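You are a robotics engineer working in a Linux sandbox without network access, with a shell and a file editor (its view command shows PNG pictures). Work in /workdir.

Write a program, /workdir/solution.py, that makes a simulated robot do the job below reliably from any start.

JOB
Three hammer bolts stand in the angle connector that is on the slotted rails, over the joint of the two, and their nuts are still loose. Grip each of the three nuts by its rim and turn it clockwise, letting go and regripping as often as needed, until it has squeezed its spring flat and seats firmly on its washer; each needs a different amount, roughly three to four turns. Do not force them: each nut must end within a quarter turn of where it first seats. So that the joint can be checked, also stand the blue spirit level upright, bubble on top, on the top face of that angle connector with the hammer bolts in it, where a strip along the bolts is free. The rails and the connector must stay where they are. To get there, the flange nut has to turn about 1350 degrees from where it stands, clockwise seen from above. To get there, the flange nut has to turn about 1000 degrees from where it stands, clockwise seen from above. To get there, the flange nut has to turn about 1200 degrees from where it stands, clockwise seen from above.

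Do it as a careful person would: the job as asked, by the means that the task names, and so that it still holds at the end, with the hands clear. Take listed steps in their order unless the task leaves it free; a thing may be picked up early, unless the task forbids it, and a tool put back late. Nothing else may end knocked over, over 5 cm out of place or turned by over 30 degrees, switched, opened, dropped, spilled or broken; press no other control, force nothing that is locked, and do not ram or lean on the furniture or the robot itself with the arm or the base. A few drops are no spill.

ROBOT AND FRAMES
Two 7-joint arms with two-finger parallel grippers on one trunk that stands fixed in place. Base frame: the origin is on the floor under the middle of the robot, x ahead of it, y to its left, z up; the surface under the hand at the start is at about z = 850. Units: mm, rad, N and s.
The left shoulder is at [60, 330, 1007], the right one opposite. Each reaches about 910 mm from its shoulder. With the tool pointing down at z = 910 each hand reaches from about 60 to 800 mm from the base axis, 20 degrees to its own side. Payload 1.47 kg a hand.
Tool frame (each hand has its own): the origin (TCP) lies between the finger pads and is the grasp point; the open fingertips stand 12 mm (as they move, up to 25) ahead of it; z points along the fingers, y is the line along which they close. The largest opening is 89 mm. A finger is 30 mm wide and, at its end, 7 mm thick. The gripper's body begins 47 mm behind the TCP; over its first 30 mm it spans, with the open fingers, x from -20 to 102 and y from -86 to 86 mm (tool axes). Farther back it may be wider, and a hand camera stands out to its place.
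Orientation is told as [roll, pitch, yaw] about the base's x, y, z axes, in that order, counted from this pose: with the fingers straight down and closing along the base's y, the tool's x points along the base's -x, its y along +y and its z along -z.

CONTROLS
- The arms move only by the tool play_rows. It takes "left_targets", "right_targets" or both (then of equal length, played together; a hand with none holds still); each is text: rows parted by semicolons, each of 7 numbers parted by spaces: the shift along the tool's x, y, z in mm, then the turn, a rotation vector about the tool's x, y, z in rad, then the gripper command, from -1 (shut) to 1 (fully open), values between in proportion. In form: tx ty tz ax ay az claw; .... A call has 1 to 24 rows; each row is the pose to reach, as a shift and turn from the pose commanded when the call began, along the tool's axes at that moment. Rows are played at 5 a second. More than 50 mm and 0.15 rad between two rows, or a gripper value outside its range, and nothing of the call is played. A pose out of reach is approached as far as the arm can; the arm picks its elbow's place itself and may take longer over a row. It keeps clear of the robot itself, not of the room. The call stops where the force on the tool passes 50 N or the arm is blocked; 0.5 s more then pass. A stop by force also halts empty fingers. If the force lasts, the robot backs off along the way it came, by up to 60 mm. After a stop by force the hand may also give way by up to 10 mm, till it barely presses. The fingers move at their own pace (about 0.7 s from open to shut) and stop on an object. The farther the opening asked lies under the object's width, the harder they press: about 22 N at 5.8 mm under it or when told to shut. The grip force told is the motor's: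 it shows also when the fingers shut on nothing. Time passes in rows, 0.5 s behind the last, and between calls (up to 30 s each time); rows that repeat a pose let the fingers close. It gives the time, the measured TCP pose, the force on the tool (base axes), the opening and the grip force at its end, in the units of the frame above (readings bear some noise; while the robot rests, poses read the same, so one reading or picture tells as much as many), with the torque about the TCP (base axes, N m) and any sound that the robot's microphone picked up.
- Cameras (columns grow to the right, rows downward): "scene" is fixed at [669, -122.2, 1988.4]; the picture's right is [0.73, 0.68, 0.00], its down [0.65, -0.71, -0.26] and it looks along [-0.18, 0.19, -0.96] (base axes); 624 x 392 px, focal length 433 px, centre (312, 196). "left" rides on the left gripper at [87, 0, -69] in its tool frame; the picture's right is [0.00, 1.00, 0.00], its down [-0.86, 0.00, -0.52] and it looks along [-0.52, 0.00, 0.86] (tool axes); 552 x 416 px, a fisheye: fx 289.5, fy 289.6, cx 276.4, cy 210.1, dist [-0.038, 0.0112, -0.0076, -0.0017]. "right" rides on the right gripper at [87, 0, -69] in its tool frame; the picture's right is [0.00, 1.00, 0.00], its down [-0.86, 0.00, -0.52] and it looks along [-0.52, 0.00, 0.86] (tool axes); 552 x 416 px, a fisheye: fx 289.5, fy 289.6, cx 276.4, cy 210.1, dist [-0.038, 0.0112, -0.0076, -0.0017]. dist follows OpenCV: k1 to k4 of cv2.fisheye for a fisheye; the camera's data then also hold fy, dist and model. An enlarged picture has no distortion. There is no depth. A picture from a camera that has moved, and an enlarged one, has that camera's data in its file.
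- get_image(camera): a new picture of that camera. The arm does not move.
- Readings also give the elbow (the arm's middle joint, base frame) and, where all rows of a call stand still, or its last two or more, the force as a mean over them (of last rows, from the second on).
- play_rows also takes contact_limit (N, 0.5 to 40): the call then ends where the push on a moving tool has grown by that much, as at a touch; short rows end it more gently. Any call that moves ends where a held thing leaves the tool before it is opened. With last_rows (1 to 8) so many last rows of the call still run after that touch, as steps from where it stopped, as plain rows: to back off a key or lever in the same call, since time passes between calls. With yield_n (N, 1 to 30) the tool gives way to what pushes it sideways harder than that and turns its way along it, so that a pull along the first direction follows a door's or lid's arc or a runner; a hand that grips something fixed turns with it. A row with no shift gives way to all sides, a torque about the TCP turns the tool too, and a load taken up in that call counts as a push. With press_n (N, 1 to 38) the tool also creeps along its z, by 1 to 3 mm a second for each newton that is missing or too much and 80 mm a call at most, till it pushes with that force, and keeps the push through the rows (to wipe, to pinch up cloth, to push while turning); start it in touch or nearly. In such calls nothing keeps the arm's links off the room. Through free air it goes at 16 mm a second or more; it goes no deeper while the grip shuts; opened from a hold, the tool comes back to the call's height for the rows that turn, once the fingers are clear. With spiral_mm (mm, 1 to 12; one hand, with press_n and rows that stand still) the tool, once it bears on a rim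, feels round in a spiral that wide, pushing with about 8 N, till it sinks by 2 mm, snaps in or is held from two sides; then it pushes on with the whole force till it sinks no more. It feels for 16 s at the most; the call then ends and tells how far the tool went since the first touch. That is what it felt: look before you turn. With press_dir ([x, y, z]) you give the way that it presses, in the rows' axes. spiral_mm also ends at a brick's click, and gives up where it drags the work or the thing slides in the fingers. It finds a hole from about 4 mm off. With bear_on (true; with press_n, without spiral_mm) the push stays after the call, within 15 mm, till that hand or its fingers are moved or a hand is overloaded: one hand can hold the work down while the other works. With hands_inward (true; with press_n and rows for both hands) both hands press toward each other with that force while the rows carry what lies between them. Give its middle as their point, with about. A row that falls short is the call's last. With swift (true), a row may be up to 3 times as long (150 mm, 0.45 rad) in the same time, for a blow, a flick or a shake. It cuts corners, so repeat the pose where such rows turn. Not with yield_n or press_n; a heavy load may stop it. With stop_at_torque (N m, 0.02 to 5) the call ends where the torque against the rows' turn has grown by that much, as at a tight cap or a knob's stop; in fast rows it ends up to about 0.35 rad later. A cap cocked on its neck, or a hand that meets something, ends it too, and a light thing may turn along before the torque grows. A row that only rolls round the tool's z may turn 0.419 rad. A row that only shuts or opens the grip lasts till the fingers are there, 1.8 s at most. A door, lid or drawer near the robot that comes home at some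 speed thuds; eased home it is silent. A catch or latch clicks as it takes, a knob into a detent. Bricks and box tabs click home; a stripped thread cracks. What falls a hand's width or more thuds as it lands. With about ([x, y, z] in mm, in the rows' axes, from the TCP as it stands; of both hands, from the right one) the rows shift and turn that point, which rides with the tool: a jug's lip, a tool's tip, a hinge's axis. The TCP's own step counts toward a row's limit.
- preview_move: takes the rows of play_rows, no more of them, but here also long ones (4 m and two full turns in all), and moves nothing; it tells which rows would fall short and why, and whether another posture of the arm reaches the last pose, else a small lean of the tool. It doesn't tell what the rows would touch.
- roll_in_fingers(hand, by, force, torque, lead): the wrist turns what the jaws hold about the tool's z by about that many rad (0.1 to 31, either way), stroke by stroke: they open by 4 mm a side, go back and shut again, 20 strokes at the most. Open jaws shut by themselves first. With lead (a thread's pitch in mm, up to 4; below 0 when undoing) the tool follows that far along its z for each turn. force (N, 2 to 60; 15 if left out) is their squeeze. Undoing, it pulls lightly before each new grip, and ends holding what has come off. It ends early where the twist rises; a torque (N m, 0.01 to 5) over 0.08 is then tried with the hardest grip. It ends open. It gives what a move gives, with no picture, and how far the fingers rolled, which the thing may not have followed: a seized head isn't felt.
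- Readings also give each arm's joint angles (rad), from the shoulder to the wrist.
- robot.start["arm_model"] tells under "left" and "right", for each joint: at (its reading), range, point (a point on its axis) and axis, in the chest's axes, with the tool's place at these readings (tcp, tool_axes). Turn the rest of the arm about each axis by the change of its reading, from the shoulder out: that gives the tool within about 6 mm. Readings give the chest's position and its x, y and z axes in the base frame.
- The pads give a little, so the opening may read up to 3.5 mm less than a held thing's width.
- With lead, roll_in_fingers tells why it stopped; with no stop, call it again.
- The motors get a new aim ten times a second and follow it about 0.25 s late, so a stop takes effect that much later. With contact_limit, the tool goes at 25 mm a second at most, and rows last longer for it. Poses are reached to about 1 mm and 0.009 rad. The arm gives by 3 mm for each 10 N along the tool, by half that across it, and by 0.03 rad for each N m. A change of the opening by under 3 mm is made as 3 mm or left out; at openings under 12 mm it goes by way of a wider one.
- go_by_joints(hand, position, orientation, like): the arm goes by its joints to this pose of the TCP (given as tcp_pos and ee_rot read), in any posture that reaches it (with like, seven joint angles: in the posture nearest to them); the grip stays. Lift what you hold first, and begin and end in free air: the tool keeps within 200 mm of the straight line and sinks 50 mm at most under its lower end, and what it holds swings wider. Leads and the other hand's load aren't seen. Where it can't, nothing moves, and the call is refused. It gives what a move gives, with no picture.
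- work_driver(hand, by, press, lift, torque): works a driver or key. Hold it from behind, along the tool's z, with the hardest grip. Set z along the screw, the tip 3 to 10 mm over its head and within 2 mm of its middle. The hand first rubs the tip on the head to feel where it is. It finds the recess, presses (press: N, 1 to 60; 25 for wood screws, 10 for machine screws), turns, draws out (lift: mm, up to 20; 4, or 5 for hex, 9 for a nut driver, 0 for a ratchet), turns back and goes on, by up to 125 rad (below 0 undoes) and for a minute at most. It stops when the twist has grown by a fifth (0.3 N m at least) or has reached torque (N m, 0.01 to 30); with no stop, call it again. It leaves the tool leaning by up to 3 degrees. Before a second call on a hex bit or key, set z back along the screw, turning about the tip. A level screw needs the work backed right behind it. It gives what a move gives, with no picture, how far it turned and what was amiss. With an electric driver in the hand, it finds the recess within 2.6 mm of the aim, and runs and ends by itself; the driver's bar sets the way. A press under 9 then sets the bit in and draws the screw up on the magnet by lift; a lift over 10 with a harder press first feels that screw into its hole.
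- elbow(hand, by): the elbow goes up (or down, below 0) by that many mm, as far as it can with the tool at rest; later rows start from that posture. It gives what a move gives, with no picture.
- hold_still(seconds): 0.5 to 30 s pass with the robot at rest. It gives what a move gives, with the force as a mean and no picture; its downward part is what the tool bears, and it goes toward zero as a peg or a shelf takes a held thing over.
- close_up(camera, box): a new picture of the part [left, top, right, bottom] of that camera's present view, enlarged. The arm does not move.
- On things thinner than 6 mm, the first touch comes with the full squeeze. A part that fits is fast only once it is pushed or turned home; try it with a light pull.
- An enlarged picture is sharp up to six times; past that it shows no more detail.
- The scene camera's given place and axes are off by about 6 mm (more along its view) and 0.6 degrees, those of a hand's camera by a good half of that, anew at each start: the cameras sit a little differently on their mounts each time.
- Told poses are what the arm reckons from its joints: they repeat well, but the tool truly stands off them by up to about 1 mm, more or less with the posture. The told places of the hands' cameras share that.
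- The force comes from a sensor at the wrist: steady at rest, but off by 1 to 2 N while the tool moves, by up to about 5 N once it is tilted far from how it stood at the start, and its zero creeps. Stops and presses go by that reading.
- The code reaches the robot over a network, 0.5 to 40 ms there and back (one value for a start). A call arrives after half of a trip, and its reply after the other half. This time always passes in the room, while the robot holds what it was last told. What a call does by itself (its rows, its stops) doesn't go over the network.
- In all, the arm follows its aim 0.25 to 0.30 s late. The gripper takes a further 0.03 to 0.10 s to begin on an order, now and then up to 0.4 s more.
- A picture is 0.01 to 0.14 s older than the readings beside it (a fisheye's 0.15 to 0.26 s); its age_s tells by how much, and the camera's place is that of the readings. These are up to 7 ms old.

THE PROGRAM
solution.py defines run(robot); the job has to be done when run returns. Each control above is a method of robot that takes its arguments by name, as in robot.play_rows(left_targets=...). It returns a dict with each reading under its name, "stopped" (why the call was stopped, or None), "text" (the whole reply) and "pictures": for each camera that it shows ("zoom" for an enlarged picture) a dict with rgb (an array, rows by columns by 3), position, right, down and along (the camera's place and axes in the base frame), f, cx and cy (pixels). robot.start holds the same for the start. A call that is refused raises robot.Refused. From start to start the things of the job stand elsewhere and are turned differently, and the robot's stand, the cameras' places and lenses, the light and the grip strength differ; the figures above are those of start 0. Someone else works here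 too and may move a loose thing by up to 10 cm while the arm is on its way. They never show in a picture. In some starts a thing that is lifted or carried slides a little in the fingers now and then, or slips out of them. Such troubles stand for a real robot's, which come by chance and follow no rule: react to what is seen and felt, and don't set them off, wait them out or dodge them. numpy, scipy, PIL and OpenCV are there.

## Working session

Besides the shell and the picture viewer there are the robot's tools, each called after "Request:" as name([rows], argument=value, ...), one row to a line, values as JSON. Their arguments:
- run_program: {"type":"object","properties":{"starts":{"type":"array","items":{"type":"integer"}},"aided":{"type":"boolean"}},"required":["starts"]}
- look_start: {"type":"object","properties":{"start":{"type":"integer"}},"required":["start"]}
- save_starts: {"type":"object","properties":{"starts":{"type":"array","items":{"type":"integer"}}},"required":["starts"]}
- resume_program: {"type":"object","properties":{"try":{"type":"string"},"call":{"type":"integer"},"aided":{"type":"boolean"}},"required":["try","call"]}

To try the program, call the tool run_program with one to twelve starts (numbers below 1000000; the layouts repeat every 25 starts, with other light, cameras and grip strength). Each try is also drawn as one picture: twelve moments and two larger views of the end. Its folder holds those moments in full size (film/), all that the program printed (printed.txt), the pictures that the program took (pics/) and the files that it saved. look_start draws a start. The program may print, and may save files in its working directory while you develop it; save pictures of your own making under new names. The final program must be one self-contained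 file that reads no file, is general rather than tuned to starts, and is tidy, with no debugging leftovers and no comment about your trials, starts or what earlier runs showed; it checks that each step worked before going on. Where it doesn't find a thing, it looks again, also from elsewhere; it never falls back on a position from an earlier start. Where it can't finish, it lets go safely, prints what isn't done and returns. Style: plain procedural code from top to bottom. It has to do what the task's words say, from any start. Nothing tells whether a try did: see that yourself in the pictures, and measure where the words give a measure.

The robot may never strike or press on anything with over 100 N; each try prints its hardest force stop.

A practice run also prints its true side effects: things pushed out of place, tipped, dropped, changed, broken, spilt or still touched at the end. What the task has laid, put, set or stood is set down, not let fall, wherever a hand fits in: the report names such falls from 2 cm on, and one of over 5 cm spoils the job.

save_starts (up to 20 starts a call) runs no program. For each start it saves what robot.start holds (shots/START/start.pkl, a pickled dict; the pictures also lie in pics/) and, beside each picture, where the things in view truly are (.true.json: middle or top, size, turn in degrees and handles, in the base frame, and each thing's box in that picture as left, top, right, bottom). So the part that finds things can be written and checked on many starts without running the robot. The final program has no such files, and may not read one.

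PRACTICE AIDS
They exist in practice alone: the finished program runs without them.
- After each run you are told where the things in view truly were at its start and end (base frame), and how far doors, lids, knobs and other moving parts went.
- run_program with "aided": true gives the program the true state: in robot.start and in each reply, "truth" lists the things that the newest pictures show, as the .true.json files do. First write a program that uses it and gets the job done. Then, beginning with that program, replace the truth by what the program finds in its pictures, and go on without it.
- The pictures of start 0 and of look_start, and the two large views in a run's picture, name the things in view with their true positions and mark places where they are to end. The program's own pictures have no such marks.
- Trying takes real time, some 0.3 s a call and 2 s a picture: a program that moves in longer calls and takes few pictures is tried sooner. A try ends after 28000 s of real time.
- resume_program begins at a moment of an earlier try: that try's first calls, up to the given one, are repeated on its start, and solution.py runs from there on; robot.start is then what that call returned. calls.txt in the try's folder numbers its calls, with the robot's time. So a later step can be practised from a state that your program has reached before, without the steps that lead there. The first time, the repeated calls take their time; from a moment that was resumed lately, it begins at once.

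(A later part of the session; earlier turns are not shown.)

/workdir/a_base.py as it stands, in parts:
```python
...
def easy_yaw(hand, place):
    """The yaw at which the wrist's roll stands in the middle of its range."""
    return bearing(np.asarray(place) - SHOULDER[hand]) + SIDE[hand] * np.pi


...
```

```bash
cd /workdir && cat a_nuts.py
```

```text
def ring_score(view, cell, inner, outer):
    """For each cell, how well the edges between the two radii run in circles round it (up to 1)."""
    grey = ndimage.gaussian_filter(np.log(view.mean(2) + 20), 0.8)
    slope_x, slope_y = np.gradient(grey, cell)
    slope = slope_x + 1j * slope_y
    edges = slope ** 2 / (abs(slope) ** 2 + 0.02 ** 2)
    span = cell * np.arange(-int(outer / cell), int(outer / cell) + 1)
    offset = span[:, None] + 1j * span[None, :]
    ring = (abs(offset) >= inner) & (abs(offset) <= outer)
    return signal.fftconvolve(edges, ring * np.exp(-2j * np.angle(offset)) / ring.sum(), 'same').real


def row_of_washers(picture):
    """Rough places of the three best round things in a row on bare metal, or None."""
    cell = 1.5
    view, grid = plan_view(picture, [480, 0, TABLE_Z + RAIL_HEIGHT + 14], (220, 400), cell)
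    grey = np.ptp(view, axis=2) < 0.25 * (view.max(2) + 20)
    on_metal = np.clip((ndimage.uniform_filter(grey.astype(float), 30) - 0.5) / 0.35, 0, 1)
    score = ring_score(view, cell, 13, 21) * on_metal
    peaks = (score == ndimage.maximum_filter(score, 41)) & (score > 0.2)
    found = sorted(zip(score[peaks], grid[peaks]), key=lambda peak: -peak[0])[:8]
    for trio in sorted(itertools.combinations(found, 3), key=lambda trio: -sum(s for s, _ in trio)):
        places = np.array([place for _, place in trio])
        spread = np.linalg.svd(places - places.mean(0))[1]
        if spread[1] < 6 and spread[0] < 260:
            return places[np.argsort(places[:, 1])]
    return None


def nut_below(robot, hand, guess, yaw):
    """Put the hand's camera straight over the guess; the nut's axis as seen from there, or None."""
    travel(robot, hand, [*(guess + CAMERA_OUT * unit(yaw))[:2], CLEAR_Z], yaw, OPEN)
    view, grid = plan_view(look(robot, hand), [*guess[:2], TABLE_Z + RAIL_HEIGHT + 22], (44, 44), 0.4)
    score = ring_score(view, 0.4, 5, 20)
    return grid.reshape(-1, 3)[score.argmax()] if score.max() > 0.33 else None


def centre_on_nut(robot, hand, guess):
    """Two looks with the hand half a turn apart: their mean is free of the camera's mounting error."""
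    for _ in range(3):
        yaws = easy_yaw(hand, guess) + np.array([-np.pi / 2, np.pi / 2])
        yaws = sorted(yaws, key=lambda yaw: abs(yaw - aim[hand]['pose'][5]))
        seen = [nut_below(robot, hand, guess, yaw) for yaw in yaws]
        good = [place for place in seen if place is not None]
        if not good:
            return None
        shift = np.linalg.norm((np.mean(good, 0) - guess)[:2])
        guess = np.mean(good, 0)
        if len(good) == 2 and shift < 15 and np.linalg.norm(good[0] - good[1]) < 25:
            return guess
    return None


def find_nuts(robot):
    """The hand that is to turn the nuts, and their places from right to left."""
    for hand, x, y in [('left', 400, 0), ('right', 470, -80), ('left', 470, 120), ('right', 330, 0)]:
        travel(robot, hand, [x, y, TABLE_Z + 350], 0.0, OPEN)
        row = row_of_washers(look(robot, hand))
        if row is None:
            continue
        hand = nearer_hand(row[1])
        nuts = [centre_on_nut(robot, hand, guess) for guess in row]
        if all(nut is not None for nut in nuts):
            return hand, np.array(nuts)
    raise NotDone('the three nuts were not found')


# ---------------------------------------------------------------- the connector

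def feel_height(robot, place, along, lowest):
    """Height of the face under `place`, felt with shut fingers; None if it lies under `lowest`."""
    hand = nearer_hand(place)
    travel(robot, hand, [*place[:2], CLEAR_Z], yaw_along(hand, place, bearing(along)), 0)
    move(robot, hand, [*place[:2], TABLE_Z + RAIL_HEIGHT + PLATE + TIP + 10], contact_limit=8)
    reply = move(robot, hand, [*place[:2], lowest + TIP], step=2, contact_limit=4)
    return reply[hand + '_tcp_pos'][2] - TIP if reply['stopped'] else None


def feel_strip(robot, nuts):
    """Feel out the connector's top face: the middle of its free strip, and how the rail runs."""
    along = unit(bearing(nuts[2] - nuts[0]))
    across = np.cross(along, UP)
    between = (nuts[1] + nuts[2]) / 2
    lowest = TABLE_Z + RAIL_HEIGHT - 6
    heights = {side: feel_height(robot, between + side * STRIP * across, along, lowest) or lowest
               for side in (-1, 1)}
    side = max(heights, key=heights.get)
    if heights[side] - heights[-side] < PLATE / 2:
        raise NotDone('no free strip was felt beside the bolts')
    middle = nuts.mean(0) + side * STRIP * across
    ends = []
    for nut, way in ((nuts[0], -along), (nuts[2], along)):
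        end = middle + ((nut - middle) @ along) * along
        for _ in range(6):
            if feel_height(robot, end + SLOT_PITCH * way, along, heights[side] - PLATE / 2) is None:
                break
            end = end + SLOT_PITCH * way
        ends.append(end)
    strip = np.array([*np.mean(ends, 0)[:2], heights[side]])
    return {'strip': strip, 'along': along, 'across': across, 'bolts': nuts.mean(0)}


# ---------------------------------------------------------------- the nuts

def seat_nut(robot, hand, nut, face_z):
    """Turn a nut clockwise, half a turn to a grip, until it seats. Tells if it did.

    A quick stroke overruns the seat, and the pads may flick the hexagon back. So a stop is
    followed by a slow stroke with the pads on the flats, and only a stop in that one counts.
    """
    easy = easy_yaw(hand, nut)
    place = np.array([*nut[:2], face_z + TIP + 17.5])
    lowest = place[2] - 6.5
    travel(robot, hand, [*nut[:2], CLEAR_Z], easy + np.pi / 2, 32)
    if move(robot, hand, place, contact_limit=6)['stopped']:
        return False
    slow = False
    for _ in range(18):
        width = move(robot, hand, gap=0)[hand + '_opening']
        yaw = aim[hand]['pose'][5]
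        stopped = False
        if width > 23:                      # on the flange, under the hexagon
            place[2] += 2
        elif width < 15:                    # on the bolt, over the nut
            place[2] -= 2
        elif slow:
            stopped = move(robot, hand, place, yaw - 1.3, turn=0.055, stop_at_torque=SEAT_TORQUE)['stopped']
        else:
            place[2] = max(place[2] - THREAD / 2, min(place[2], lowest))
            stopped = move(robot, hand, place, yaw - np.pi, turn=0.4, stop_at_torque=SEAT_TORQUE)['stopped']
        move(robot, hand, gap=32)
        tight = 'torque' in (stopped or '')
        if tight and slow:
            return True
        slow = tight
        flats = aim[hand]['pose'][5] + 0.14
        yaw = easy + 0.5 + wrap(6 * (flats - easy - 0.5)) / 6 if slow else easy + np.pi / 2
        move(robot, hand, place, yaw, turn=0.4)
    return False
```

```bash
cd /workdir && cat a_level.py
```

```text
# ---------------------------------------------------------------- finding the level

def blue_bar(picture, centre, half, cell):
    """The longest slim blue thing on a level plane, or None. Its "vial" is None if it shows none."""
    view, grid = plan_view(picture, centre, half, cell)
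    red, green, blue = np.moveaxis(view, 2, 0)
    body = ndimage.binary_opening(blue - np.maximum(red, green) > 0.12 * (blue + 25))
    glass = ndimage.binary_opening((green > red + 4) & (green > 1.25 * blue + 10))
    if not body.any():
        return None
    groups, count = ndimage.label(ndimage.distance_transform_edt(~body) * cell < 35)
    best = None
    for group in range(1, count + 1):
        points = grid[body & (groups == group)]
        if len(points) * cell ** 2 < 1200:
            continue
        angle = np.radians(cv2.minAreaRect(points[:, :2].astype('f4'))[2])
        way = max(unit(angle), unit(angle + np.pi / 2), key=lambda way: np.ptp(points @ way))
        side = np.cross(UP, way)
        ends, edges = np.percentile(points @ way, [0.2, 99.8]), np.percentile(points @ side, [1, 99])
        length, width = np.ptp(ends) + cell, np.ptp(edges) + cell
        if not (2 * width < length < 520 and width < 80) or (best and length < best['length']):
            continue
        best = {'centre': ends.mean() * way + edges.mean() * side + centre[2] * UP,
                'way': way, 'length': length, 'width': width, 'vial': None}
        vials, number = ndimage.label(glass & (groups == group))
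        for vial in (grid[vials == n] for n in range(1, number + 1)):
            if 28 < np.ptp(vial @ way) + cell < 60:
                best['vial'] = vial.mean(0)
                best['centre'] += ((best['vial'] - best['centre']) @ way) * way
    return best


def from_bolts(rail, place):
    """How far a place lies from the line of the bolts, and the way from that line toward it."""
    distance = (place - rail['bolts']) @ rail['across']
    return abs(distance), np.copysign(1, distance) * rail['across']


def floor_under(rail, place):
    return rail['strip'][2] if from_bolts(rail, place)[0] < RAIL_WIDTH / 2 + 8 else TABLE_Z


def spot_level(robot, rail):
    """The level's rough place and line: from the scene camera, or else from the hands' cameras."""
    for hand in SIDE:
        park(robot, hand)
    views = [('scene', None), ('left', (480, 60, 0)), ('right', (480, -60, 0)), ('left', (520, 280, 0)),
             ('right', (520, -280, 0)), ('left', (450, 50, np.pi))]
    for camera, pose in views:
        if pose:
            travel(robot, camera, [*pose[:2], TABLE_Z + 360], pose[2], 0)
        picture = look(robot, camera)
        for floor in (rail['strip'][2], TABLE_Z):
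            bar = blue_bar(picture, [650, 0, floor + 25], (450, 700), 2.5)
            if (bar and (bar['vial'] is not None or bar['length'] > 390)
                    and floor in (TABLE_Z, floor_under(rail, bar['centre']))):
                return bar
    raise NotDone('the spirit level was not found')


def choose_grip(rail, level):
    """The hand for the level and the point of its line, nearest its middle, that this hand reaches."""
    low = floor_under(rail, level['centre']) + LEVEL_HOLD + 25
    for offset in [0, *range(40, 201, 5)]:
        options = [(stretch(hand, [*point[:2], low]), hand, point) for hand in SIDE
                   for point in (level['centre'] + offset * level['way'], level['centre'] - offset * level['way'])]
        options = [option for option in options if option[0] < REACH + offset / 40]
        if options:
            over_strip = [*rail['strip'][:2], CLEAR_Z]
            return min(options, key=lambda option: max(option[0], stretch(option[1], over_strip)))[1:]
    raise NotDone('the spirit level is out of reach')


def examine_level(robot, rail, level):
    """Look straight down on the level where it is to be gripped; None if it isn't there."""
    for _ in range(3):
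        hand, point = choose_grip(rail, level)
        floor = floor_under(rail, level['centre'])
        yaw = easy_yaw(hand, point)
        travel(robot, hand, [*(point + (CAMERA_OUT - 25) * unit(yaw))[:2], floor + 205], yaw, OPEN)
        picture = look(robot, hand)
        bar = blue_bar(picture, [*point[:2], floor + LEVEL_HEIGHT], (170, 170), 1.0)
        lying = bar is not None and bar['width'] > 37
        if lying:
            bar = blue_bar(picture, [*point[:2], floor + LEVEL_WIDTH], (170, 170), 1.0)
        if bar is None:
            return None
        if bar['vial'] is None:
            bar['centre'] += ((level['centre'] - bar['centre']) @ bar['way']) * bar['way']
        off_line = np.linalg.norm(np.cross(point - bar['centre'], bar['way'])[2])
        off_middle = abs((level['centre'] - bar['centre']) @ bar['way'])
        level = dict(bar, lying=lying, floor=floor)
        if off_line < 15 and off_middle < 30 and floor == floor_under(rail, level['centre']):
            return level
    return None


# ---------------------------------------------------------------- handling the level

def grip_level(robot, hand, level, point, yaw):
    """Grip the level across, from above. Tells if it is between the fingers."""
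    width, hold = (LEVEL_HEIGHT, 27) if level['lying'] else (LEVEL_WIDTH, LEVEL_HOLD)
    gap = width + (24 if level['floor'] == TABLE_Z else 14)
    place = np.array([*point[:2], level['floor'] + hold])
    easy = easy_yaw(hand, place)
    near = place + 70 * unit(easy) if stretch(hand, [*place[:2], CLEAR_Z]) > REACH else place
    travel(robot, hand, [*near[:2], CLEAR_Z], easy + wrap(yaw - easy), gap)
    move(robot, hand, place + 50 * UP)
    if not move(robot, hand, place, contact_limit=6)['stopped']:
        if abs(move(robot, hand, gap=0)[hand + '_opening'] - width) < 5:
            return True
        move(robot, hand, gap=gap)
    return False


def carry(robot, hand, place=None, yaw=None, roll=0.0):
    """Move with the level in the hand. Tells if it got there and is still held."""
    reply = move(robot, hand, place, yaw, roll=roll, step=30, turn=0.1)
    return not reply['stopped'] and reply[hand + '_opening'] > LEVEL_WIDTH / 2


def set_down(robot, hand, place):
    """Lower the level at this TCP place until it is borne, and let go. Tells if it was set down."""
    reply = move(robot, hand, place + 15 * UP, step=5, contact_limit=6)
    if not reply['stopped']:
        reply = move(robot, hand, place - 12 * UP, step=2, contact_limit=6)
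    width = reply[hand + '_opening']
    move(robot, hand, gap=width + 10, rest=1)
    move(robot, hand, aim[hand]['pose'][:3] + 45 * UP, step=15)
    return bool(reply['stopped']) and width > LEVEL_WIDTH / 2


def lifting_spot(rail, hand, place):
    """The nearest place, clear of the rail, from which the hand can lift to full height."""
    spot = np.array([*place[:2], CLEAR_Z])
    away = from_bolts(rail, spot)[1]
    for _ in range(80):
        if stretch(hand, spot) < REACH - 8:
            break
        spot += 8 * unit(bearing(SHOULDER[hand] - spot))
        spot += max(0, 160 - (spot - rail['bolts']) @ away) * away
    return np.array([*spot[:2], place[2]])


def yaw_along_rail(rail, hand):
    """The nearest yaw at which the level in this hand lies along the rail."""
    yaw = aim[hand]['pose'][5]
    return yaw + wrap(2 * (bearing(rail['along']) - yaw)) / 2


def draw_from_rail(robot, rail, hand, level):
    """Where the gripper has no room beside the rail: draw the level out under the fingertips."""
    distance, away = from_bolts(rail, level['centre'])
    place = level['centre'] + max(0, RAIL_WIDTH / 2 + 25 - distance) * away + (TIP - 6) * UP
    easy = easy_yaw(hand, place)
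    travel(robot, hand, [*place[:2], CLEAR_Z], easy + wrap(bearing(-away) - easy), 70)
    move(robot, hand, place + 10 * UP, contact_limit=6)
    if move(robot, hand, place - 8 * UP, step=2, contact_limit=4)['stopped']:
        move(robot, hand, aim[hand]['pose'][:3] + (155 - distance) * away, step=6, rest=1, press_n=8)


def pull_near(robot, rail, hand, level, point):
    """Where its middle is out of reach: take the level by its near part and slide it closer."""
    if not grip_level(robot, hand, level, point, yaw_along(hand, point, bearing(level['way']))):
        return
    place, yaw = aim[hand]['pose'][:3] + UP, yaw_along_rail(rail, hand)
    to_middle = Rotation.from_euler('z', yaw - aim[hand]['pose'][5]).apply(level['centre'] - point)
    if carry(robot, hand, place, yaw):
        carry(robot, hand, lifting_spot(rail, hand, place + to_middle) - to_middle)
    move(robot, hand, gap=(LEVEL_HEIGHT if level['lying'] else LEVEL_WIDTH) + 20, rest=1)
    move(robot, hand, aim[hand]['pose'][:3] + 45 * UP)


def lift_level(robot, rail, hand, level, point, yaw):
    """Grip the level and bring it to full height, lying along the rail. Tells if it is there."""
    if not grip_level(robot, hand, level, point, yaw):
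        return False
    home, home_yaw = aim[hand]['pose'][:3].copy(), aim[hand]['pose'][5]
    low = home + 20 * UP
    spot = lifting_spot(rail, hand, low)
    if (carry(robot, hand, low) and carry(robot, hand, low, yaw_along_rail(rail, hand))
            and carry(robot, hand, spot) and carry(robot, hand, [*spot[:2], CLEAR_Z])):
        return True
    put_back(robot, hand, spot - 20 * UP)
    return False


def put_back(robot, hand, place):
    """After a carry that failed: if the level is still in the hand, set it down at this TCP place."""
    if robot.hold_still(seconds=0.5)[hand + '_opening'] > LEVEL_WIDTH / 2:
        carry(robot, hand, [*place[:2], aim[hand]['pose'][2]])
        set_down(robot, hand, place)


def hand_over(robot, rail, giver):
    """Roll the level upright in one hand and take it from above with the other. Tells if it worked.

    Each hand holds the level on its own side of the middle.
    """
    taker = OTHER[giver]
    toward_taker = SIDE[taker] * rail['along']
    middle = np.array([610.0, SIDE[taker] * 150.0, CLEAR_Z + 35])
    yaw, roll = bearing(-toward_taker), SIDE[taker] * np.pi / 2
    held = middle - GIVER_OFFSET * toward_taker - 16 * rail['across']
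    taken = middle + TAKER_OFFSET * toward_taker + (LEVEL_HOLD - LEVEL_HEIGHT / 2) * UP
    if not (carry(robot, giver, [560, SIDE[giver] * 120, middle[2]], yaw) and carry(robot, giver, held, yaw, roll)):
        return False
    move(robot, taker, taken + 60 * toward_taker + 50 * UP, yaw_along(taker, taken, yaw), gap=60)
    move(robot, taker, taken + 45 * UP, contact_limit=8)
    if (move(robot, taker, taken, contact_limit=6)['stopped']
            or abs(move(robot, taker, gap=0)[taker + '_opening'] - LEVEL_WIDTH) > 5):
        move(robot, taker, gap=60)
        move(robot, taker, taken + 60 * toward_taker + 50 * UP)
        park(robot, taker)
        return False
    move(robot, giver, gap=75, roll=roll, rest=1)
    move(robot, giver, held - 70 * rail['across'], roll=roll)
    move(robot, giver, [400, SIDE[giver] * 250, TABLE_Z + 350])
    return True


def bring_to_strip(robot, rail, hand, level):
    """Pick the level up, stand it upright if it lies, and set it on the strip. Tells if that went well."""
    point, goal = level['centre'], rail['strip'] + LEVEL_HOLD * UP
    yaw = yaw_along(hand, point, bearing(level['way']))
    if level['lying']:
        side = np.cross(UP, level['way'])
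        yaw = bearing(side * ((level['vial'] - point) @ side)) + SIDE[hand] * np.pi / 2
        point = point + GIVER_OFFSET * unit(yaw)
    if not lift_level(robot, rail, hand, level, point, yaw):
        return False
    back = np.array([*aim[hand]['pose'][:2], level['floor'] + LEVEL_HOLD])
    if level['lying']:
        if not hand_over(robot, rail, hand):
            put_back(robot, hand, back - 11 * UP)
            return False
        hand = OTHER[hand]
        goal += TAKER_OFFSET * SIDE[hand] * rail['along']
        back = lifting_spot(rail, hand, back)
    if carry(robot, hand, [*goal[:2], CLEAR_Z], yaw_along_rail(rail, hand)):
        return set_down(robot, hand, goal)
    put_back(robot, hand, back)
    return False


def stands_on_strip(robot, rail):
    level = examine_level(robot, rail, {'centre': rail['strip'], 'way': rail['along']})
    if level is None or level['lying'] or level['vial'] is None:
        return False
    off = level['centre'] - rail['strip']
    return (abs(off @ rail['across']) < 12 and abs(off @ rail['along']) < 60
            and abs(level['way'] @ rail['across']) < 0.06)


def stand_level(robot, rail):
    """Find the level and take the next step with it, until it is seen standing on the strip."""
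    for _ in range(14):
        level = examine_level(robot, rail, spot_level(robot, rail))
        if level is None:
            continue
        hand, point = choose_grip(rail, level)
        room = from_bolts(rail, point)[0] - RAIL_WIDTH / 2
        if level['floor'] == TABLE_Z and room < 84 * abs(level['way'] @ rail['along']):
            draw_from_rail(robot, rail, hand, level)
        elif np.linalg.norm(point - level['centre']) > 1:
            pull_near(robot, rail, hand, level, point)
        elif level['vial'] is not None and bring_to_strip(robot, rail, hand, level):
            if stands_on_strip(robot, rail):
                return
    raise NotDone('the spirit level does not stand on the connector')
```

```bash
cd /workdir && cat a_run2.py dev.py logs.sh reach.py mont.py; ls runs 2>/dev/null | tail -20
```

```text
def tl(r): return [t for t in r['truth'] if t['name']=='spirit level'][0]
_ex=examine_level
def examine_level(robot,rail,level):
    out=_ex(robot,rail,level)
    print('EXAM', level['centre'].round(), '->', out and (out['centre'].round(), round(np.degrees(bearing(out['way'])),1), round(out['width'],1), out['lying'], out['vial'] is not None))
    return out
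def run(robot):
    for hand in SIDE:
        near=np.array([0,0,0,0,0,easy_yaw(hand,robot.start[hand+'_tcp_pos'])])
        aim[hand] = {'pose': measured(robot.start, hand, near), 'gap': OPEN}
    T=robot.start.get('truth') or robot.get_image(camera='scene')['truth']
    C=np.array([t for t in T if t['name']=='angle connector'][0]['centre'],float)
    along=unit(np.radians(90.9))
    rail={'strip':np.array([C[0]-21,C[1],957.5]),'along':along,'across':np.cross(along,UP),'bolts':C+[17.3,-75,56]}
    try:
        stand_level(robot,rail); print('DONE')
    except NotDone as e: print('NOTDONE',e)
    for hand in SIDE: park(robot,hand)

# ======== development harness
import builtins, sys
def print(*a):
    with open('log.txt','a') as f: builtins.print(*a,file=f)
_run=run
def run(robot):
    def wrapcall(name):
        def f(**kw):
            r=getattr(robot,name)(**kw)
            fr=sys._getframe(1); names=[]
            while fr and fr.f_code.co_name not in('run',): names.append(fr.f_code.co_name); fr=fr.f_back
            T=r.get('truth') or []
            nuts=[round(t['now']) for t in sorted([t for t in T if t['name']=='flange nut' and t['shut_open'][1]<2100],key=lambda t:t['centre'][1])]
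            L=[(*[round(x) for x in t['centre']],round(t['yaw']),t['tilt']) for t in T if t['name']=='spirit level']
            tag='/'.join(n for n in names[::-1] if n not in('move','<listcomp>','<dictcomp>','play'))
            if name=='play_rows':
                for h in ('left','right'):
                    if h+'_targets' in kw:
                        rd=lambda k,n=1: ' '.join(('%%.%df'%n)%x for x in r[h+'_'+k])
                        print('  .',r['time_s'],tag,h[0],'p',rd('tcp_pos'),'r',rd('ee_rot',2),'F',rd('contact_force'),'T',rd('ft_torque',2),'o',r[h+'_opening'],nuts,L,(r['stopped'] or '')[:60],*[l for l in r['text'].split('\n') if 'heard' in l])
            else: print('  .',tag,name,kw,L)
            return r
        return f
    class R:
        start=robot.start; Refused=robot.Refused
    for n in ('play_rows','get_image','close_up','hold_still','preview_move','go_by_joints','elbow'): setattr(R,n,staticmethod(wrapcall(n)))
    _run(R)
#!/bin/bash
n=$(ls -d runs/* | tail -1 | sed 's/_start.*//'); [ -n "$2" ] && n=runs/$2
for d in $(ls -d ${n}_* | sort -t t -k3 -n); do echo "== $d"; cat $(find $d -name log.txt) | grep -E "${1:-.}" | cut -c1-${W:-200}; done
import json,numpy as np
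from lib1 import *
def truth(s):
    seen={}
    for c in ['scene','left','right']:
        for th in json.load(open(f'shots/{s}/pics/000_{c}.true.json'))['things']: seen[(th['name'],tuple(th['centre']))]=th
    return list(seen.values())
def stretch(h,p,z):
    v=np.array(p)-247*np.array(z)-np.array([*SHOULDER[h],1007])
    a=v@z; return np.hypot(a,np.linalg.norm(v-a*z)-76)
if __name__=='__main__':
  for s in range(25):
    T=truth(s); L=[t for t in T if t['name']=='spirit level'][0]; C=[t for t in T if t['name']=='angle connector'][0]
    c=np.array(L['centre'],float); c[2]=888; a=np.radians(L['yaw']); u=np.array([np.cos(a),np.sin(a),0]); u*=np.sign(u[0])
    out=[]
    for h in SHOULDER:
        t=[t for t in sorted(range(-70,71),key=abs) if stretch(h,c,np.sin(np.radians(t))*u+np.cos(np.radians(t))*np.array([0,0,-1]))<632]
        d=[d for d in sorted(range(-215,216,5),key=abs) if stretch(h,c-d*u,np.array([0,0,-1.]))<632]
        out.append((h,t[:1],d[:1]))
    print(s,L['centre'],L['yaw'],'railfar',C['centre'][0]+68,'near end x %.0f'%(c[0]-225*u[0]),out)
import sys
from PIL import Image, ImageDraw
out=sys.argv[1]; cols=int(sys.argv[2]); fs=sys.argv[3:]
ims=[Image.open(f).convert('RGB') for f in fs]
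w=max(i.width for i in ims); h=max(i.height for i in ims)
W=Image.new('RGB',(w*cols,h*((len(ims)+cols-1)//cols)))
for k,i in enumerate(ims):
    ImageDraw.Draw(i).text((3,3),fs[k][-34:],fill=(255,0,255))
    W.paste(i,(w*(k%cols),h*(k//cols)))
W.save(out)
010_start16
010_start17
010_start18
010_start19
010_start20
010_start21
010_start22
010_start23
010_start24
010_start30
011_start0
011_start1
011_start2
011_start3
012_start1
013_start1
013_start3
014_start9
015_start9
016_start9
```

```bash
cd /workdir && python - <<'E'
s=open('a_run2.py').read()
s=s.replace("near=np.array([0,0,0,0,0,easy_yaw(hand,robot.start[hand+'_tcp_pos'])])","near=np.array([0,0,0,0,0,easy_yaw(hand,robot.start[hand+'_tcp_pos']) if robot.start['time_s']>0 else 0])")
open('a_run2.py','w').write(s)
E
cat a_base.py a_level.py a_run2.py dev.py > solution.py; python -c "import solution"
```

```text
(no output)
```

Request:
run_program(starts=[0,2,3,4,6,7,8,9], aided=true)

```text
start 0: the program ran to its end; ended at 63 s after 37 calls; force stops 0; side effects: none; picture: runs/017_start0/film.png
truly, at the start (base frame, mm): flange nut middle [453.0, -52.0, 975.0], turned to 700.0 degrees (shut 0.0, open 2051.0); flange nut middle [451.0, 48.0, 974.0], turned to 1050.0 degrees (shut 0.0, open 2051.0); flange nut middle [450.0, 148.0, 975.0], turned to 850.0 degrees (shut 0.0, open 2051.0); spirit level middle [821.0, 218.0, 876.0], turned 130.0 degrees; angle connector middle [434.0, 123.0, 916.0], turned 90.0 degrees; sprung washer middle [453.0, -52.0, 961.0], slid to 8.0 (shut 0.0, open 18.0); hammer bolt middle [453.0, -52.0, 965.0], turned 91.0 degrees; sprung washer middle [451.0, 48.0, 961.0], slid to 8.0 (shut 0.0, open 18.0); hammer bolt middle [451.0, 48.0, 965.0],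 turned 91.0 degrees; sprung washer middle [450.0, 148.0, 961.0], slid to 8.0 (shut 0.0, open 18.0); hammer bolt middle [450.0, 148.0, 965.0], turned 90.0 degrees; slotted rail middle [455.0, -192.0, 900.0], turned 91.0 degrees
truly, at the end (base frame, mm): flange nut middle [453.0, -52.0, 975.0], turned to 700.0 degrees (shut 0.0, open 2051.0); flange nut middle [451.0, 48.0, 974.0], turned to 1050.0 degrees (shut 0.0, open 2051.0); flange nut middle [450.0, 148.0, 975.0], turned to 850.0 degrees (shut 0.0, open 2051.0); spirit level middle [413.0, 122.0, 984.0], turned 91.0 degrees; angle connector middle [434.0, 123.0, 916.0], turned 90.0 degrees; slotted rail middle [450.0, 391.0, 900.0], turned 90.0 degrees; impact wrench middle [577.0, -529.0, 993.0], turned -95.0 degrees; pack release key middle [522.0, -524.0, 921.0], slid to -0.0 (shut 0.0, open 4.0); sprung washer middle [450.0, 148.0, 961.0], slid to 8.0 (shut 0.0, open 18.0); hammer bolt middle [450.0, 148.0, 965.0], turned 90.0 degrees; slotted rail middle [455.0, -192.0, 900.0], turned 91.0 degrees
truly, parts that move: flange nut turns from 0 (shut) to 2051 (open) degrees: 700 at the start, 700 to 700 on the way, 700 at the end; flange nut turns from 0 (shut) to 2051 (open) degrees: 1050 at the start, 1050 to 1050 on the way, 1050 at the end; flange nut turns from 0 (shut) to 2051 (open) degrees: 850 at the start, 850 to 850 on the way, 850 at the end; sprung washer slides from 0 (shut) to 18 (open) mm: 8 at the start, 8 to 8 on the way, 8 at the end; direction switch slides from -5 (shut) to 5 (open) mm: 5 at the start, 5 to 5 on the way, 5 at the end; pack release key slides from 0 (shut) to 4 (open) mm: -0 at the start, -0 to -0 on the way, -0 at the end; wrench trigger slides from 0 (shut) to 8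 (open) mm: -0 at the start, -0 to -0 on the way, -0 at the end

start 2: the program ran to its end; ended at 90 s after 56 calls; force stops 0; side effects: none; picture: runs/017_start2/film.png
truly, at the start (base frame, mm): flange nut middle [403.0, -102.0, 975.0], turned to 700.0 degrees (shut 0.0, open 2051.0); flange nut middle [401.0, -2.0, 974.0], turned to 1050.0 degrees (shut 0.0, open 2051.0); flange nut middle [400.0, 98.0, 975.0], turned to 850.0 degrees (shut 0.0, open 2051.0); spirit level middle [810.0, 142.0, 876.0], turned -13.0 degrees; angle connector middle [384.0, 73.0, 916.0], turned 90.0 degrees; sprung washer middle [400.0, 98.0, 961.0], slid to 8.0 (shut 0.0, open 18.0); hammer bolt middle [400.0, 98.0, 965.0], turned 90.0 degrees; sprung washer middle [401.0, -2.0, 961.0], slid to 8.0 (shut 0.0, open 18.0); hammer bolt middle [401.0, -2.0, 965.0], turned 91.0 degrees; sprung washer middle [403.0, -102.0, 961.0], slid to 8.0 (shut 0.0, open 18.0); slotted rail middle [400.0, 341.0, 900.0], turned 90.0 degrees; hammer bolt middle [403.0, -102.0, 965.0], turned 91.0 degrees; slotted rail middle [405.0, -242.0, 900.0], turned 91.0 degrees
truly, at the end (base frame, mm): flange nut middle [403.0, -102.0, 975.0], turned to 700.0 degrees (shut 0.0, open 2051.0); flange nut middle [401.0, -2.0, 974.0], turned to 1050.0 degrees (shut 0.0, open 2051.0); flange nut middle [400.0, 98.0, 975.0], turned to 850.0 degrees (shut 0.0, open 2051.0); spirit level middle [363.0, 73.0, 984.0], turned -89.0 degrees; angle connector middle [384.0, 73.0, 916.0], turned 90.0 degrees; slotted rail middle [400.0, 341.0, 900.0], turned 90.0 degrees; impact wrench middle [527.0, -579.0, 993.0], turned -95.0 degrees; slotted rail middle [405.0, -242.0, 900.0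], turned 91.0 degrees; pack release key middle [472.0, -574.0, 921.0], slid to -0.0 (shut 0.0, open 4.0); sprung washer middle [403.0, -102.0, 961.0], slid to 8.0 (shut 0.0, open 18.0); sprung washer middle [400.0, 98.0, 961.0], slid to 8.0 (shut 0.0, open 18.0); hammer bolt middle [403.0, -102.0, 965.0], turned 91.0 degrees; hammer bolt middle [400.0, 98.0, 965.0], turned 90.0 degrees
truly, parts that move: flange nut turns from 0 (shut) to 2051 (open) degrees: 700 at the start, 700 to 700 on the way, 700 at the end; flange nut turns from 0 (shut) to 2051 (open) degrees: 1050 at the start, 1050 to 1050 on the way, 1050 at the end; flange nut turns from 0 (shut) to 2051 (open) degrees: 850 at the start, 850 to 850 on the way, 850 at the end; sprung washer slides from 0 (shut) to 18 (open) mm: 8 at the start, 8 to 8 on the way, 8 at the end; direction switch slides from -5 (shut) to 5 (open) mm: 5 at the start, 5 to 5 on the way, 5 at the end; wrench trigger slides from 0 (shut) to 8 (open) mm: -0 at the start, -0 to -0 on the way, -0 at the end; pack release key slides from 0 (shut) to 4 (open) mm: -0 at the start, -0 to -0 on the way, -0 at the end

start 3: the program ran to its end; ended at 59 s after 38 calls; force stops 0; side effects: none; picture: runs/017_start3/film.png
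truly, at the start (base frame, mm): flange nut middle [453.0, -2.0, 975.0], turned to 700.0 degrees (shut 0.0, open 2051.0); flange nut middle [451.0, 98.0, 974.0], turned to 1050.0 degrees (shut 0.0, open 2051.0); flange nut middle [450.0, 198.0, 975.0], turned to 850.0 degrees (shut 0.0, open 2051.0); spirit level middle [809.0, 230.0, 876.0], turned -65.0 degrees; angle connector middle [434.0, 173.0, 916.0], turned 90.0 degrees; sprung washer middle [453.0, -2.0, 961.0], slid to 8.0 (shut 0.0, open 18.0); hammer bolt middle [453.0, -2.0, 965.0], turned 91.0 degrees; sprung washer middle [451.0, 98.0, 961.0], slid to 8.0 (shut 0.0, open 18.0); hammer bolt middle [451.0, 98.0, 965.0], turned 91.0 degrees; sprung washer middle [450.0, 198.0, 961.0], slid to 8.0 (shut 0.0, open 18.0); hammer bolt middle [450.0, 198.0, 965.0], turned 90.0 degrees; slotted rail middle [455.0, -142.0, 900.0], turned 91.0 degrees; slotted rail middle [450.0, 441.0, 900.0], turned 90.0 degrees
truly, at the end (base frame, mm): flange nut middle [453.0, -2.0, 975.0], turned to 700.0 degrees (shut 0.0, open 2051.0); flange nut middle [451.0, 98.0, 974.0], turned to 1050.0 degrees (shut 0.0, open 2051.0); flange nut middle [450.0, 198.0, 975.0], turned to 850.0 degrees (shut 0.0, open 2051.0); spirit level middle [413.0, 174.0, 984.0], turned -89.0 degrees; angle connector middle [434.0, 173.0, 916.0], turned 90.0 degrees; slotted rail middle [450.0, 441.0, 900.0], turned 90.0 degrees; impact wrench middle [577.0, -479.0, 993.0], turned -95.0 degrees; sprung washer middle [450.0, 198.0, 961.0], slid to 8.0 (shut 0.0, open 18.0); hammer bolt middle [450.0, 198.0, 965.0], turned 90.0 degrees; pack release key middle [522.0, -474.0, 921.0], slid to -0.0 (shut 0.0, open 4.0)
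truly, parts that move: flange nut turns from 0 (shut) to 2051 (open) degrees: 700 at the start, 700 to 700 on the way, 700 at the end; flange nut turns from 0 (shut) to 2051 (open) degrees: 1050 at the start, 1050 to 1050 on the way, 1050 at the end; flange nut turns from 0 (shut) to 2051 (open) degrees: 850 at the start, 850 to 850 on the way, 850 at the end; sprung washer slides from 0 (shut) to 18 (open) mm: 8 at the start, 8 to 8 on the way, 8 at the end; direction switch slides from -5 (shut) to 5 (open) mm: 5 at the start, 5 to 5 on the way, 5 at the end; pack release key slides from 0 (shut) to 4 (open) mm: -0 at the start, -0 to -0 on the way, -0 at the end; wrench trigger slides from 0 (shut) to 8 (open) mm: -0 at the start, -0 to -0 on the way, -0 at the end

start 4: the program ran to its end; ended at 6 s after 3 calls; force stops 0; side effects: none; picture: runs/017_start4/film.png
truly, at the start (base frame, mm): flange nut middle [503.0, -202.0, 975.0], turned to 700.0 degrees (shut 0.0, open 2051.0); flange nut middle [501.0, -102.0, 974.0], turned to 1050.0 degrees (shut 0.0, open 2051.0); flange nut middle [500.0, -2.0, 975.0], turned to 850.0 degrees (shut 0.0, open 2051.0); spirit level middle [833.0, 91.0, 876.0], turned 117.0 degrees; angle connector middle [484.0, -27.0, 916.0], turned 90.0 degrees; sprung washer middle [500.0, -2.0, 961.0], slid to 8.0 (shut 0.0, open 18.0); sprung washer middle [501.0, -102.0, 961.0], slid to 8.0 (shut 0.0, open 18.0); hammer bolt middle [501.0, -102.0, 965.0], turned 91.0 degrees; sprung washer middle [503.0, -202.0, 961.0], slid to 8.0 (shut 0.0, open 18.0); hammer bolt middle [503.0, -202.0, 965.0], turned 91.0 degrees
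truly, at the end (base frame, mm): flange nut middle [503.0, -202.0, 975.0], turned to 700.0 degrees (shut 0.0, open 2051.0); flange nut middle [501.0, -102.0, 974.0], turned to 1050.0 degrees (shut 0.0, open 2051.0); flange nut middle [500.0, -2.0, 975.0], turned to 850.0 degrees (shut 0.0, open 2051.0); spirit level middle [833.0, 91.0, 876.0], turned 117.0 degrees; angle connector middle [484.0, -27.0, 916.0], turned 90.0 degrees; slotted rail middle [505.0, -342.0, 900.0], turned 91.0 degrees; sprung washer middle [503.0, -202.0, 961.0], slid to 8.0 (shut 0.0, open 18.0); hammer bolt middle [503.0, -202.0, 965.0], turned 91.0 degrees; slotted rail middle [500.0, 241.0, 900.0], turned 90.0 degrees
truly, parts that move: flange nut turns from 0 (shut) to 2051 (open) degrees: 700 at the start, 700 to 700 on the way, 700 at the end; flange nut turns from 0 (shut) to 2051 (open) degrees: 1050 at the start, 1050 to 1050 on the way, 1050 at the end; flange nut turns from 0 (shut) to 2051 (open) degrees: 850 at the start, 850 to 850 on the way, 850 at the end; sprung washer slides from 0 (shut) to 18 (open) mm: 8 at the start, 8 to 8 on the way, 8 at the end

start 6: the program ran to its end; ended at 57 s after 34 calls; force stops 0; side effects: none; picture: runs/017_start6/film.png
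truly, at the start (base frame, mm): flange nut middle [503.0, -102.0, 975.0], turned to 700.0 degrees (shut 0.0, open 2051.0); flange nut middle [501.0, -2.0, 974.0], turned to 1050.0 degrees (shut 0.0, open 2051.0); flange nut middle [500.0, 98.0, 975.0], turned to 850.0 degrees (shut 0.0, open 2051.0); spirit level middle [803.0, 104.0, 876.0], turned -6.0 degrees; angle connector middle [484.0, 73.0, 916.0], turned 90.0 degrees; sprung washer middle [500.0, 98.0, 961.0], slid to 8.0 (shut 0.0, open 18.0); hammer bolt middle [500.0, 98.0, 965.0], turned 90.0 degrees; sprung washer middle [501.0, -2.0, 961.0], slid to 8.0 (shut 0.0, open 18.0); hammer bolt middle [501.0, -2.0, 965.0], turned 91.0 degrees; sprung washer middle [503.0, -102.0, 961.0], slid to 8.0 (shut 0.0, open 18.0); hammer bolt middle [503.0, -102.0, 965.0], turned 91.0 degrees; slotted rail middle [500.0, 341.0, 900.0], turned 90.0 degrees
truly, at the end (base frame, mm): flange nut middle [503.0, -102.0, 975.0], turned to 700.0 degrees (shut 0.0, open 2051.0); flange nut middle [501.0, -2.0, 974.0], turned to 1050.0 degrees (shut 0.0, open 2051.0); flange nut middle [500.0, 98.0, 975.0], turned to 850.0 degrees (shut 0.0, open 2051.0); spirit level middle [464.0, 76.0, 984.0], turned -89.0 degrees; angle connector middle [484.0, 73.0, 916.0], turned 90.0 degrees; slotted rail middle [500.0, 341.0, 900.0], turned 90.0 degrees; slotted rail middle [505.0, -242.0, 900.0], turned 91.0 degrees
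truly, parts that move: flange nut turns from 0 (shut) to 2051 (open) degrees: 700 at the start, 700 to 700 on the way, 700 at the end; flange nut turns from 0 (shut) to 2051 (open) degrees: 1050 at the start, 1050 to 1050 on the way, 1050 at the end; flange nut turns from 0 (shut) to 2051 (open) degrees: 850 at the start, 850 to 850 on the way, 850 at the end; sprung washer slides from 0 (shut) to 18 (open) mm: 8 at the start, 8 to 8 on the way, 8 at the end; direction switch slides from -5 (shut) to 5 (open) mm: 5 at the start, 5 to 5 on the way, 5 at the end

start 7: the program ran to its end; ended at 60 s after 35 calls; force stops 0; side effects: none; picture: runs/017_start7/film.png
truly, at the start (base frame, mm): flange nut middle [503.0, -102.0, 975.0], turned to 700.0 degrees (shut 0.0, open 2051.0); flange nut middle [501.0, -2.0, 974.0], turned to 1050.0 degrees (shut 0.0, open 2051.0); flange nut middle [500.0, 98.0, 975.0], turned to 850.0 degrees (shut 0.0, open 2051.0); spirit level middle [794.0, 110.0, 876.0], turned -33.0 degrees; angle connector middle [484.0, 73.0, 916.0], turned 90.0 degrees; sprung washer middle [503.0, -102.0, 961.0], slid to 8.0 (shut 0.0, open 18.0); hammer bolt middle [503.0, -102.0, 965.0], turned 91.0 degrees; sprung washer middle [501.0, -2.0, 961.0], slid to 8.0 (shut 0.0, open 18.0); hammer bolt middle [501.0, -2.0, 965.0], turned 91.0 degrees; sprung washer middle [500.0, 98.0, 961.0], slid to 8.0 (shut 0.0, open 18.0); hammer bolt middle [500.0, 98.0, 965.0], turned 90.0 degrees; slotted rail middle [505.0, -242.0, 900.0], turned 91.0 degrees
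truly, at the end (base frame, mm): flange nut middle [503.0, -102.0, 975.0], turned to 700.0 degrees (shut 0.0, open 2051.0); flange nut middle [501.0, -2.0, 974.0], turned to 1050.0 degrees (shut 0.0, open 2051.0); flange nut middle [500.0, 98.0, 975.0], turned to 850.0 degrees (shut 0.0, open 2051.0); spirit level middle [464.0, 73.0, 984.0], turned -89.0 degrees; angle connector middle [484.0, 73.0, 916.0], turned 90.0 degrees; slotted rail middle [500.0, 341.0, 900.0], turned 90.0 degrees; slotted rail middle [505.0, -242.0, 900.0], turned 91.0 degrees
truly, parts that move: flange nut turns from 0 (shut) to 2051 (open) degrees: 700 at the start, 700 to 700 on the way, 700 at the end; flange nut turns from 0 (shut) to 2051 (open) degrees: 1050 at the start, 1050 to 1050 on the way, 1050 at the end; flange nut turns from 0 (shut) to 2051 (open) degrees: 850 at the start, 850 to 850 on the way, 850 at the end; sprung washer slides from 0 (shut) to 18 (open) mm: 8 at the start, 8 to 8 on the way, 8 at the end; direction switch slides from -5 (shut) to 5 (open) mm: 5 at the start, 5 to 5 on the way, 5 at the end

start 8: the program ran to its end; ended at 62 s after 39 calls; force stops 0; side effects: none; picture: runs/017_start8/film.png
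truly, at the start (base frame, mm): flange nut middle [503.0, -2.0, 975.0], turned to 700.0 degrees (shut 0.0, open 2051.0); flange nut middle [501.0, 98.0, 974.0], turned to 1050.0 degrees (shut 0.0, open 2051.0); flange nut middle [500.0, 198.0, 975.0], turned to 850.0 degrees (shut 0.0, open 2051.0); spirit level middle [778.0, 250.0, 876.0], turned -144.0 degrees; angle connector middle [484.0, 173.0, 916.0], turned 90.0 degrees; sprung washer middle [500.0, 198.0, 961.0], slid to 8.0 (shut 0.0, open 18.0); hammer bolt middle [500.0, 198.0, 965.0], turned 90.0 degrees; sprung washer middle [503.0, -2.0, 961.0], slid to 8.0 (shut 0.0, open 18.0); hammer bolt middle [503.0, -2.0, 965.0], turned 91.0 degrees; sprung washer middle [501.0, 98.0, 961.0], slid to 8.0 (shut 0.0, open 18.0); hammer bolt middle [501.0, 98.0, 965.0], turned 91.0 degrees; slotted rail middle [505.0, -142.0, 900.0], turned 91.0 degrees
truly, at the end (base frame, mm): flange nut middle [503.0, -2.0, 975.0], turned to 700.0 degrees (shut 0.0, open 2051.0); flange nut middle [501.0, 98.0, 974.0], turned to 1050.0 degrees (shut 0.0, open 2051.0); flange nut middle [500.0, 198.0, 975.0], turned to 850.0 degrees (shut 0.0, open 2051.0); spirit level middle [463.0, 175.0, 984.0], turned -89.0 degrees; angle connector middle [484.0, 173.0, 916.0], turned 90.0 degrees; slotted rail middle [500.0, 441.0, 900.0], turned 90.0 degrees; sprung washer middle [500.0, 198.0, 961.0], slid to 8.0 (shut 0.0, open 18.0); hammer bolt middle [500.0, 198.0, 965.0], turned 90.0 degrees; impact wrench middle [627.0, -479.0, 993.0], turned -95.0 degrees; pack release key middle [572.0, -474.0, 921.0], slid to -0.0 (shut 0.0, open 4.0)
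truly, parts that move: flange nut turns from 0 (shut) to 2051 (open) degrees: 700 at the start, 700 to 700 on the way, 700 at the end; flange nut turns from 0 (shut) to 2051 (open) degrees: 1050 at the start, 1050 to 1050 on the way, 1050 at the end; flange nut turns from 0 (shut) to 2051 (open) degrees: 850 at the start, 850 to 850 on the way, 850 at the end; sprung washer slides from 0 (shut) to 18 (open) mm: 8 at the start, 8 to 8 on the way, 8 at the end; direction switch slides from -5 (shut) to 5 (open) mm: 5 at the start, 5 to 5 on the way, 5 at the end; pack release key slides from 0 (shut) to 4 (open) mm: -0 at the start, -0 to -0 on the way, -0 at the end

start 9: the program ran to its end; ended at 42 s after 24 calls; force stops 0; side effects: none; picture: runs/017_start9/film.png
truly, at the start (base frame, mm): flange nut middle [453.0, -52.0, 975.0], turned to 700.0 degrees (shut 0.0, open 2051.0); flange nut middle [451.0, 48.0, 974.0], turned to 1050.0 degrees (shut 0.0, open 2051.0); flange nut middle [450.0, 148.0, 975.0], turned to 850.0 degrees (shut 0.0, open 2051.0); spirit level middle [601.0, -37.0, 876.0], turned 87.0 degrees; angle connector middle [434.0, 123.0, 916.0], turned 90.0 degrees; sprung washer middle [453.0, -52.0, 961.0], slid to 8.0 (shut 0.0, open 18.0); hammer bolt middle [453.0, -52.0, 965.0], turned 91.0 degrees; sprung washer middle [450.0, 148.0, 961.0], slid to 8.0 (shut 0.0, open 18.0); hammer bolt middle [450.0, 148.0, 965.0], turned 90.0 degrees; sprung washer middle [451.0, 48.0, 961.0], slid to 8.0 (shut 0.0, open 18.0); hammer bolt middle [451.0, 48.0, 965.0], turned 91.0 degrees; slotted rail middle [455.0, -192.0, 900.0], turned 91.0 degrees
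truly, at the end (base frame, mm): flange nut middle [453.0, -52.0, 975.0], turned to 700.0 degrees (shut 0.0, open 2051.0); flange nut middle [451.0, 48.0, 974.0], turned to 1050.0 degrees (shut 0.0, open 2051.0); flange nut middle [450.0, 148.0, 975.0], turned to 850.0 degrees (shut 0.0, open 2051.0); spirit level middle [413.0, 120.0, 984.0], turned 91.0 degrees; angle connector middle [434.0, 123.0, 916.0], turned 90.0 degrees; slotted rail middle [450.0, 391.0, 900.0], turned 90.0 degrees; direction switch middle [566.0, -523.0, 1013.0], slid to 5.0 (shut -5.0, open 5.0); impact wrench middle [577.0, -529.0, 993.0], turned -95.0 degrees; pack release key middle [522.0, -524.0, 921.0], slid to -0.0 (shut 0.0, open 4.0); sprung washer middle [450.0, 148.0, 961.0], slid to 8.0 (shut 0.0, open 18.0); hammer bolt middle [450.0, 148.0, 965.0], turned 90.0 degrees; slotted rail middle [455.0, -192.0, 900.0], turned 91.0 degrees
truly, parts that move: flange nut turns from 0 (shut) to 2051 (open) degrees: 700 at the start, 700 to 700 on the way, 700 at the end; flange nut turns from 0 (shut) to 2051 (open) degrees: 1050 at the start, 1050 to 1050 on the way, 1050 at the end; flange nut turns from 0 (shut) to 2051 (open) degrees: 850 at the start, 850 to 850 on the way, 850 at the end; sprung washer slides from 0 (shut) to 18 (open) mm: 8 at the start, -0 to 8 on the way, 8 at the end; direction switch slides from -5 (shut) to 5 (open) mm: 5 at the start, 5 to 5 on the way, 5 at the end; pack release key slides from 0 (shut) to 4 (open) mm: -0 at the start, -0 to -0 on the way, -0 at the end; wrench trigger slides from 0 (shut) to 8 (open) mm: -0 at the start, -0 to -0 on the way, -0 at the end; flange nut turns from 0 (shut) to 3703 (open) degrees: -0 at the start, -0 to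 -0 on the way, -0 at the end
```

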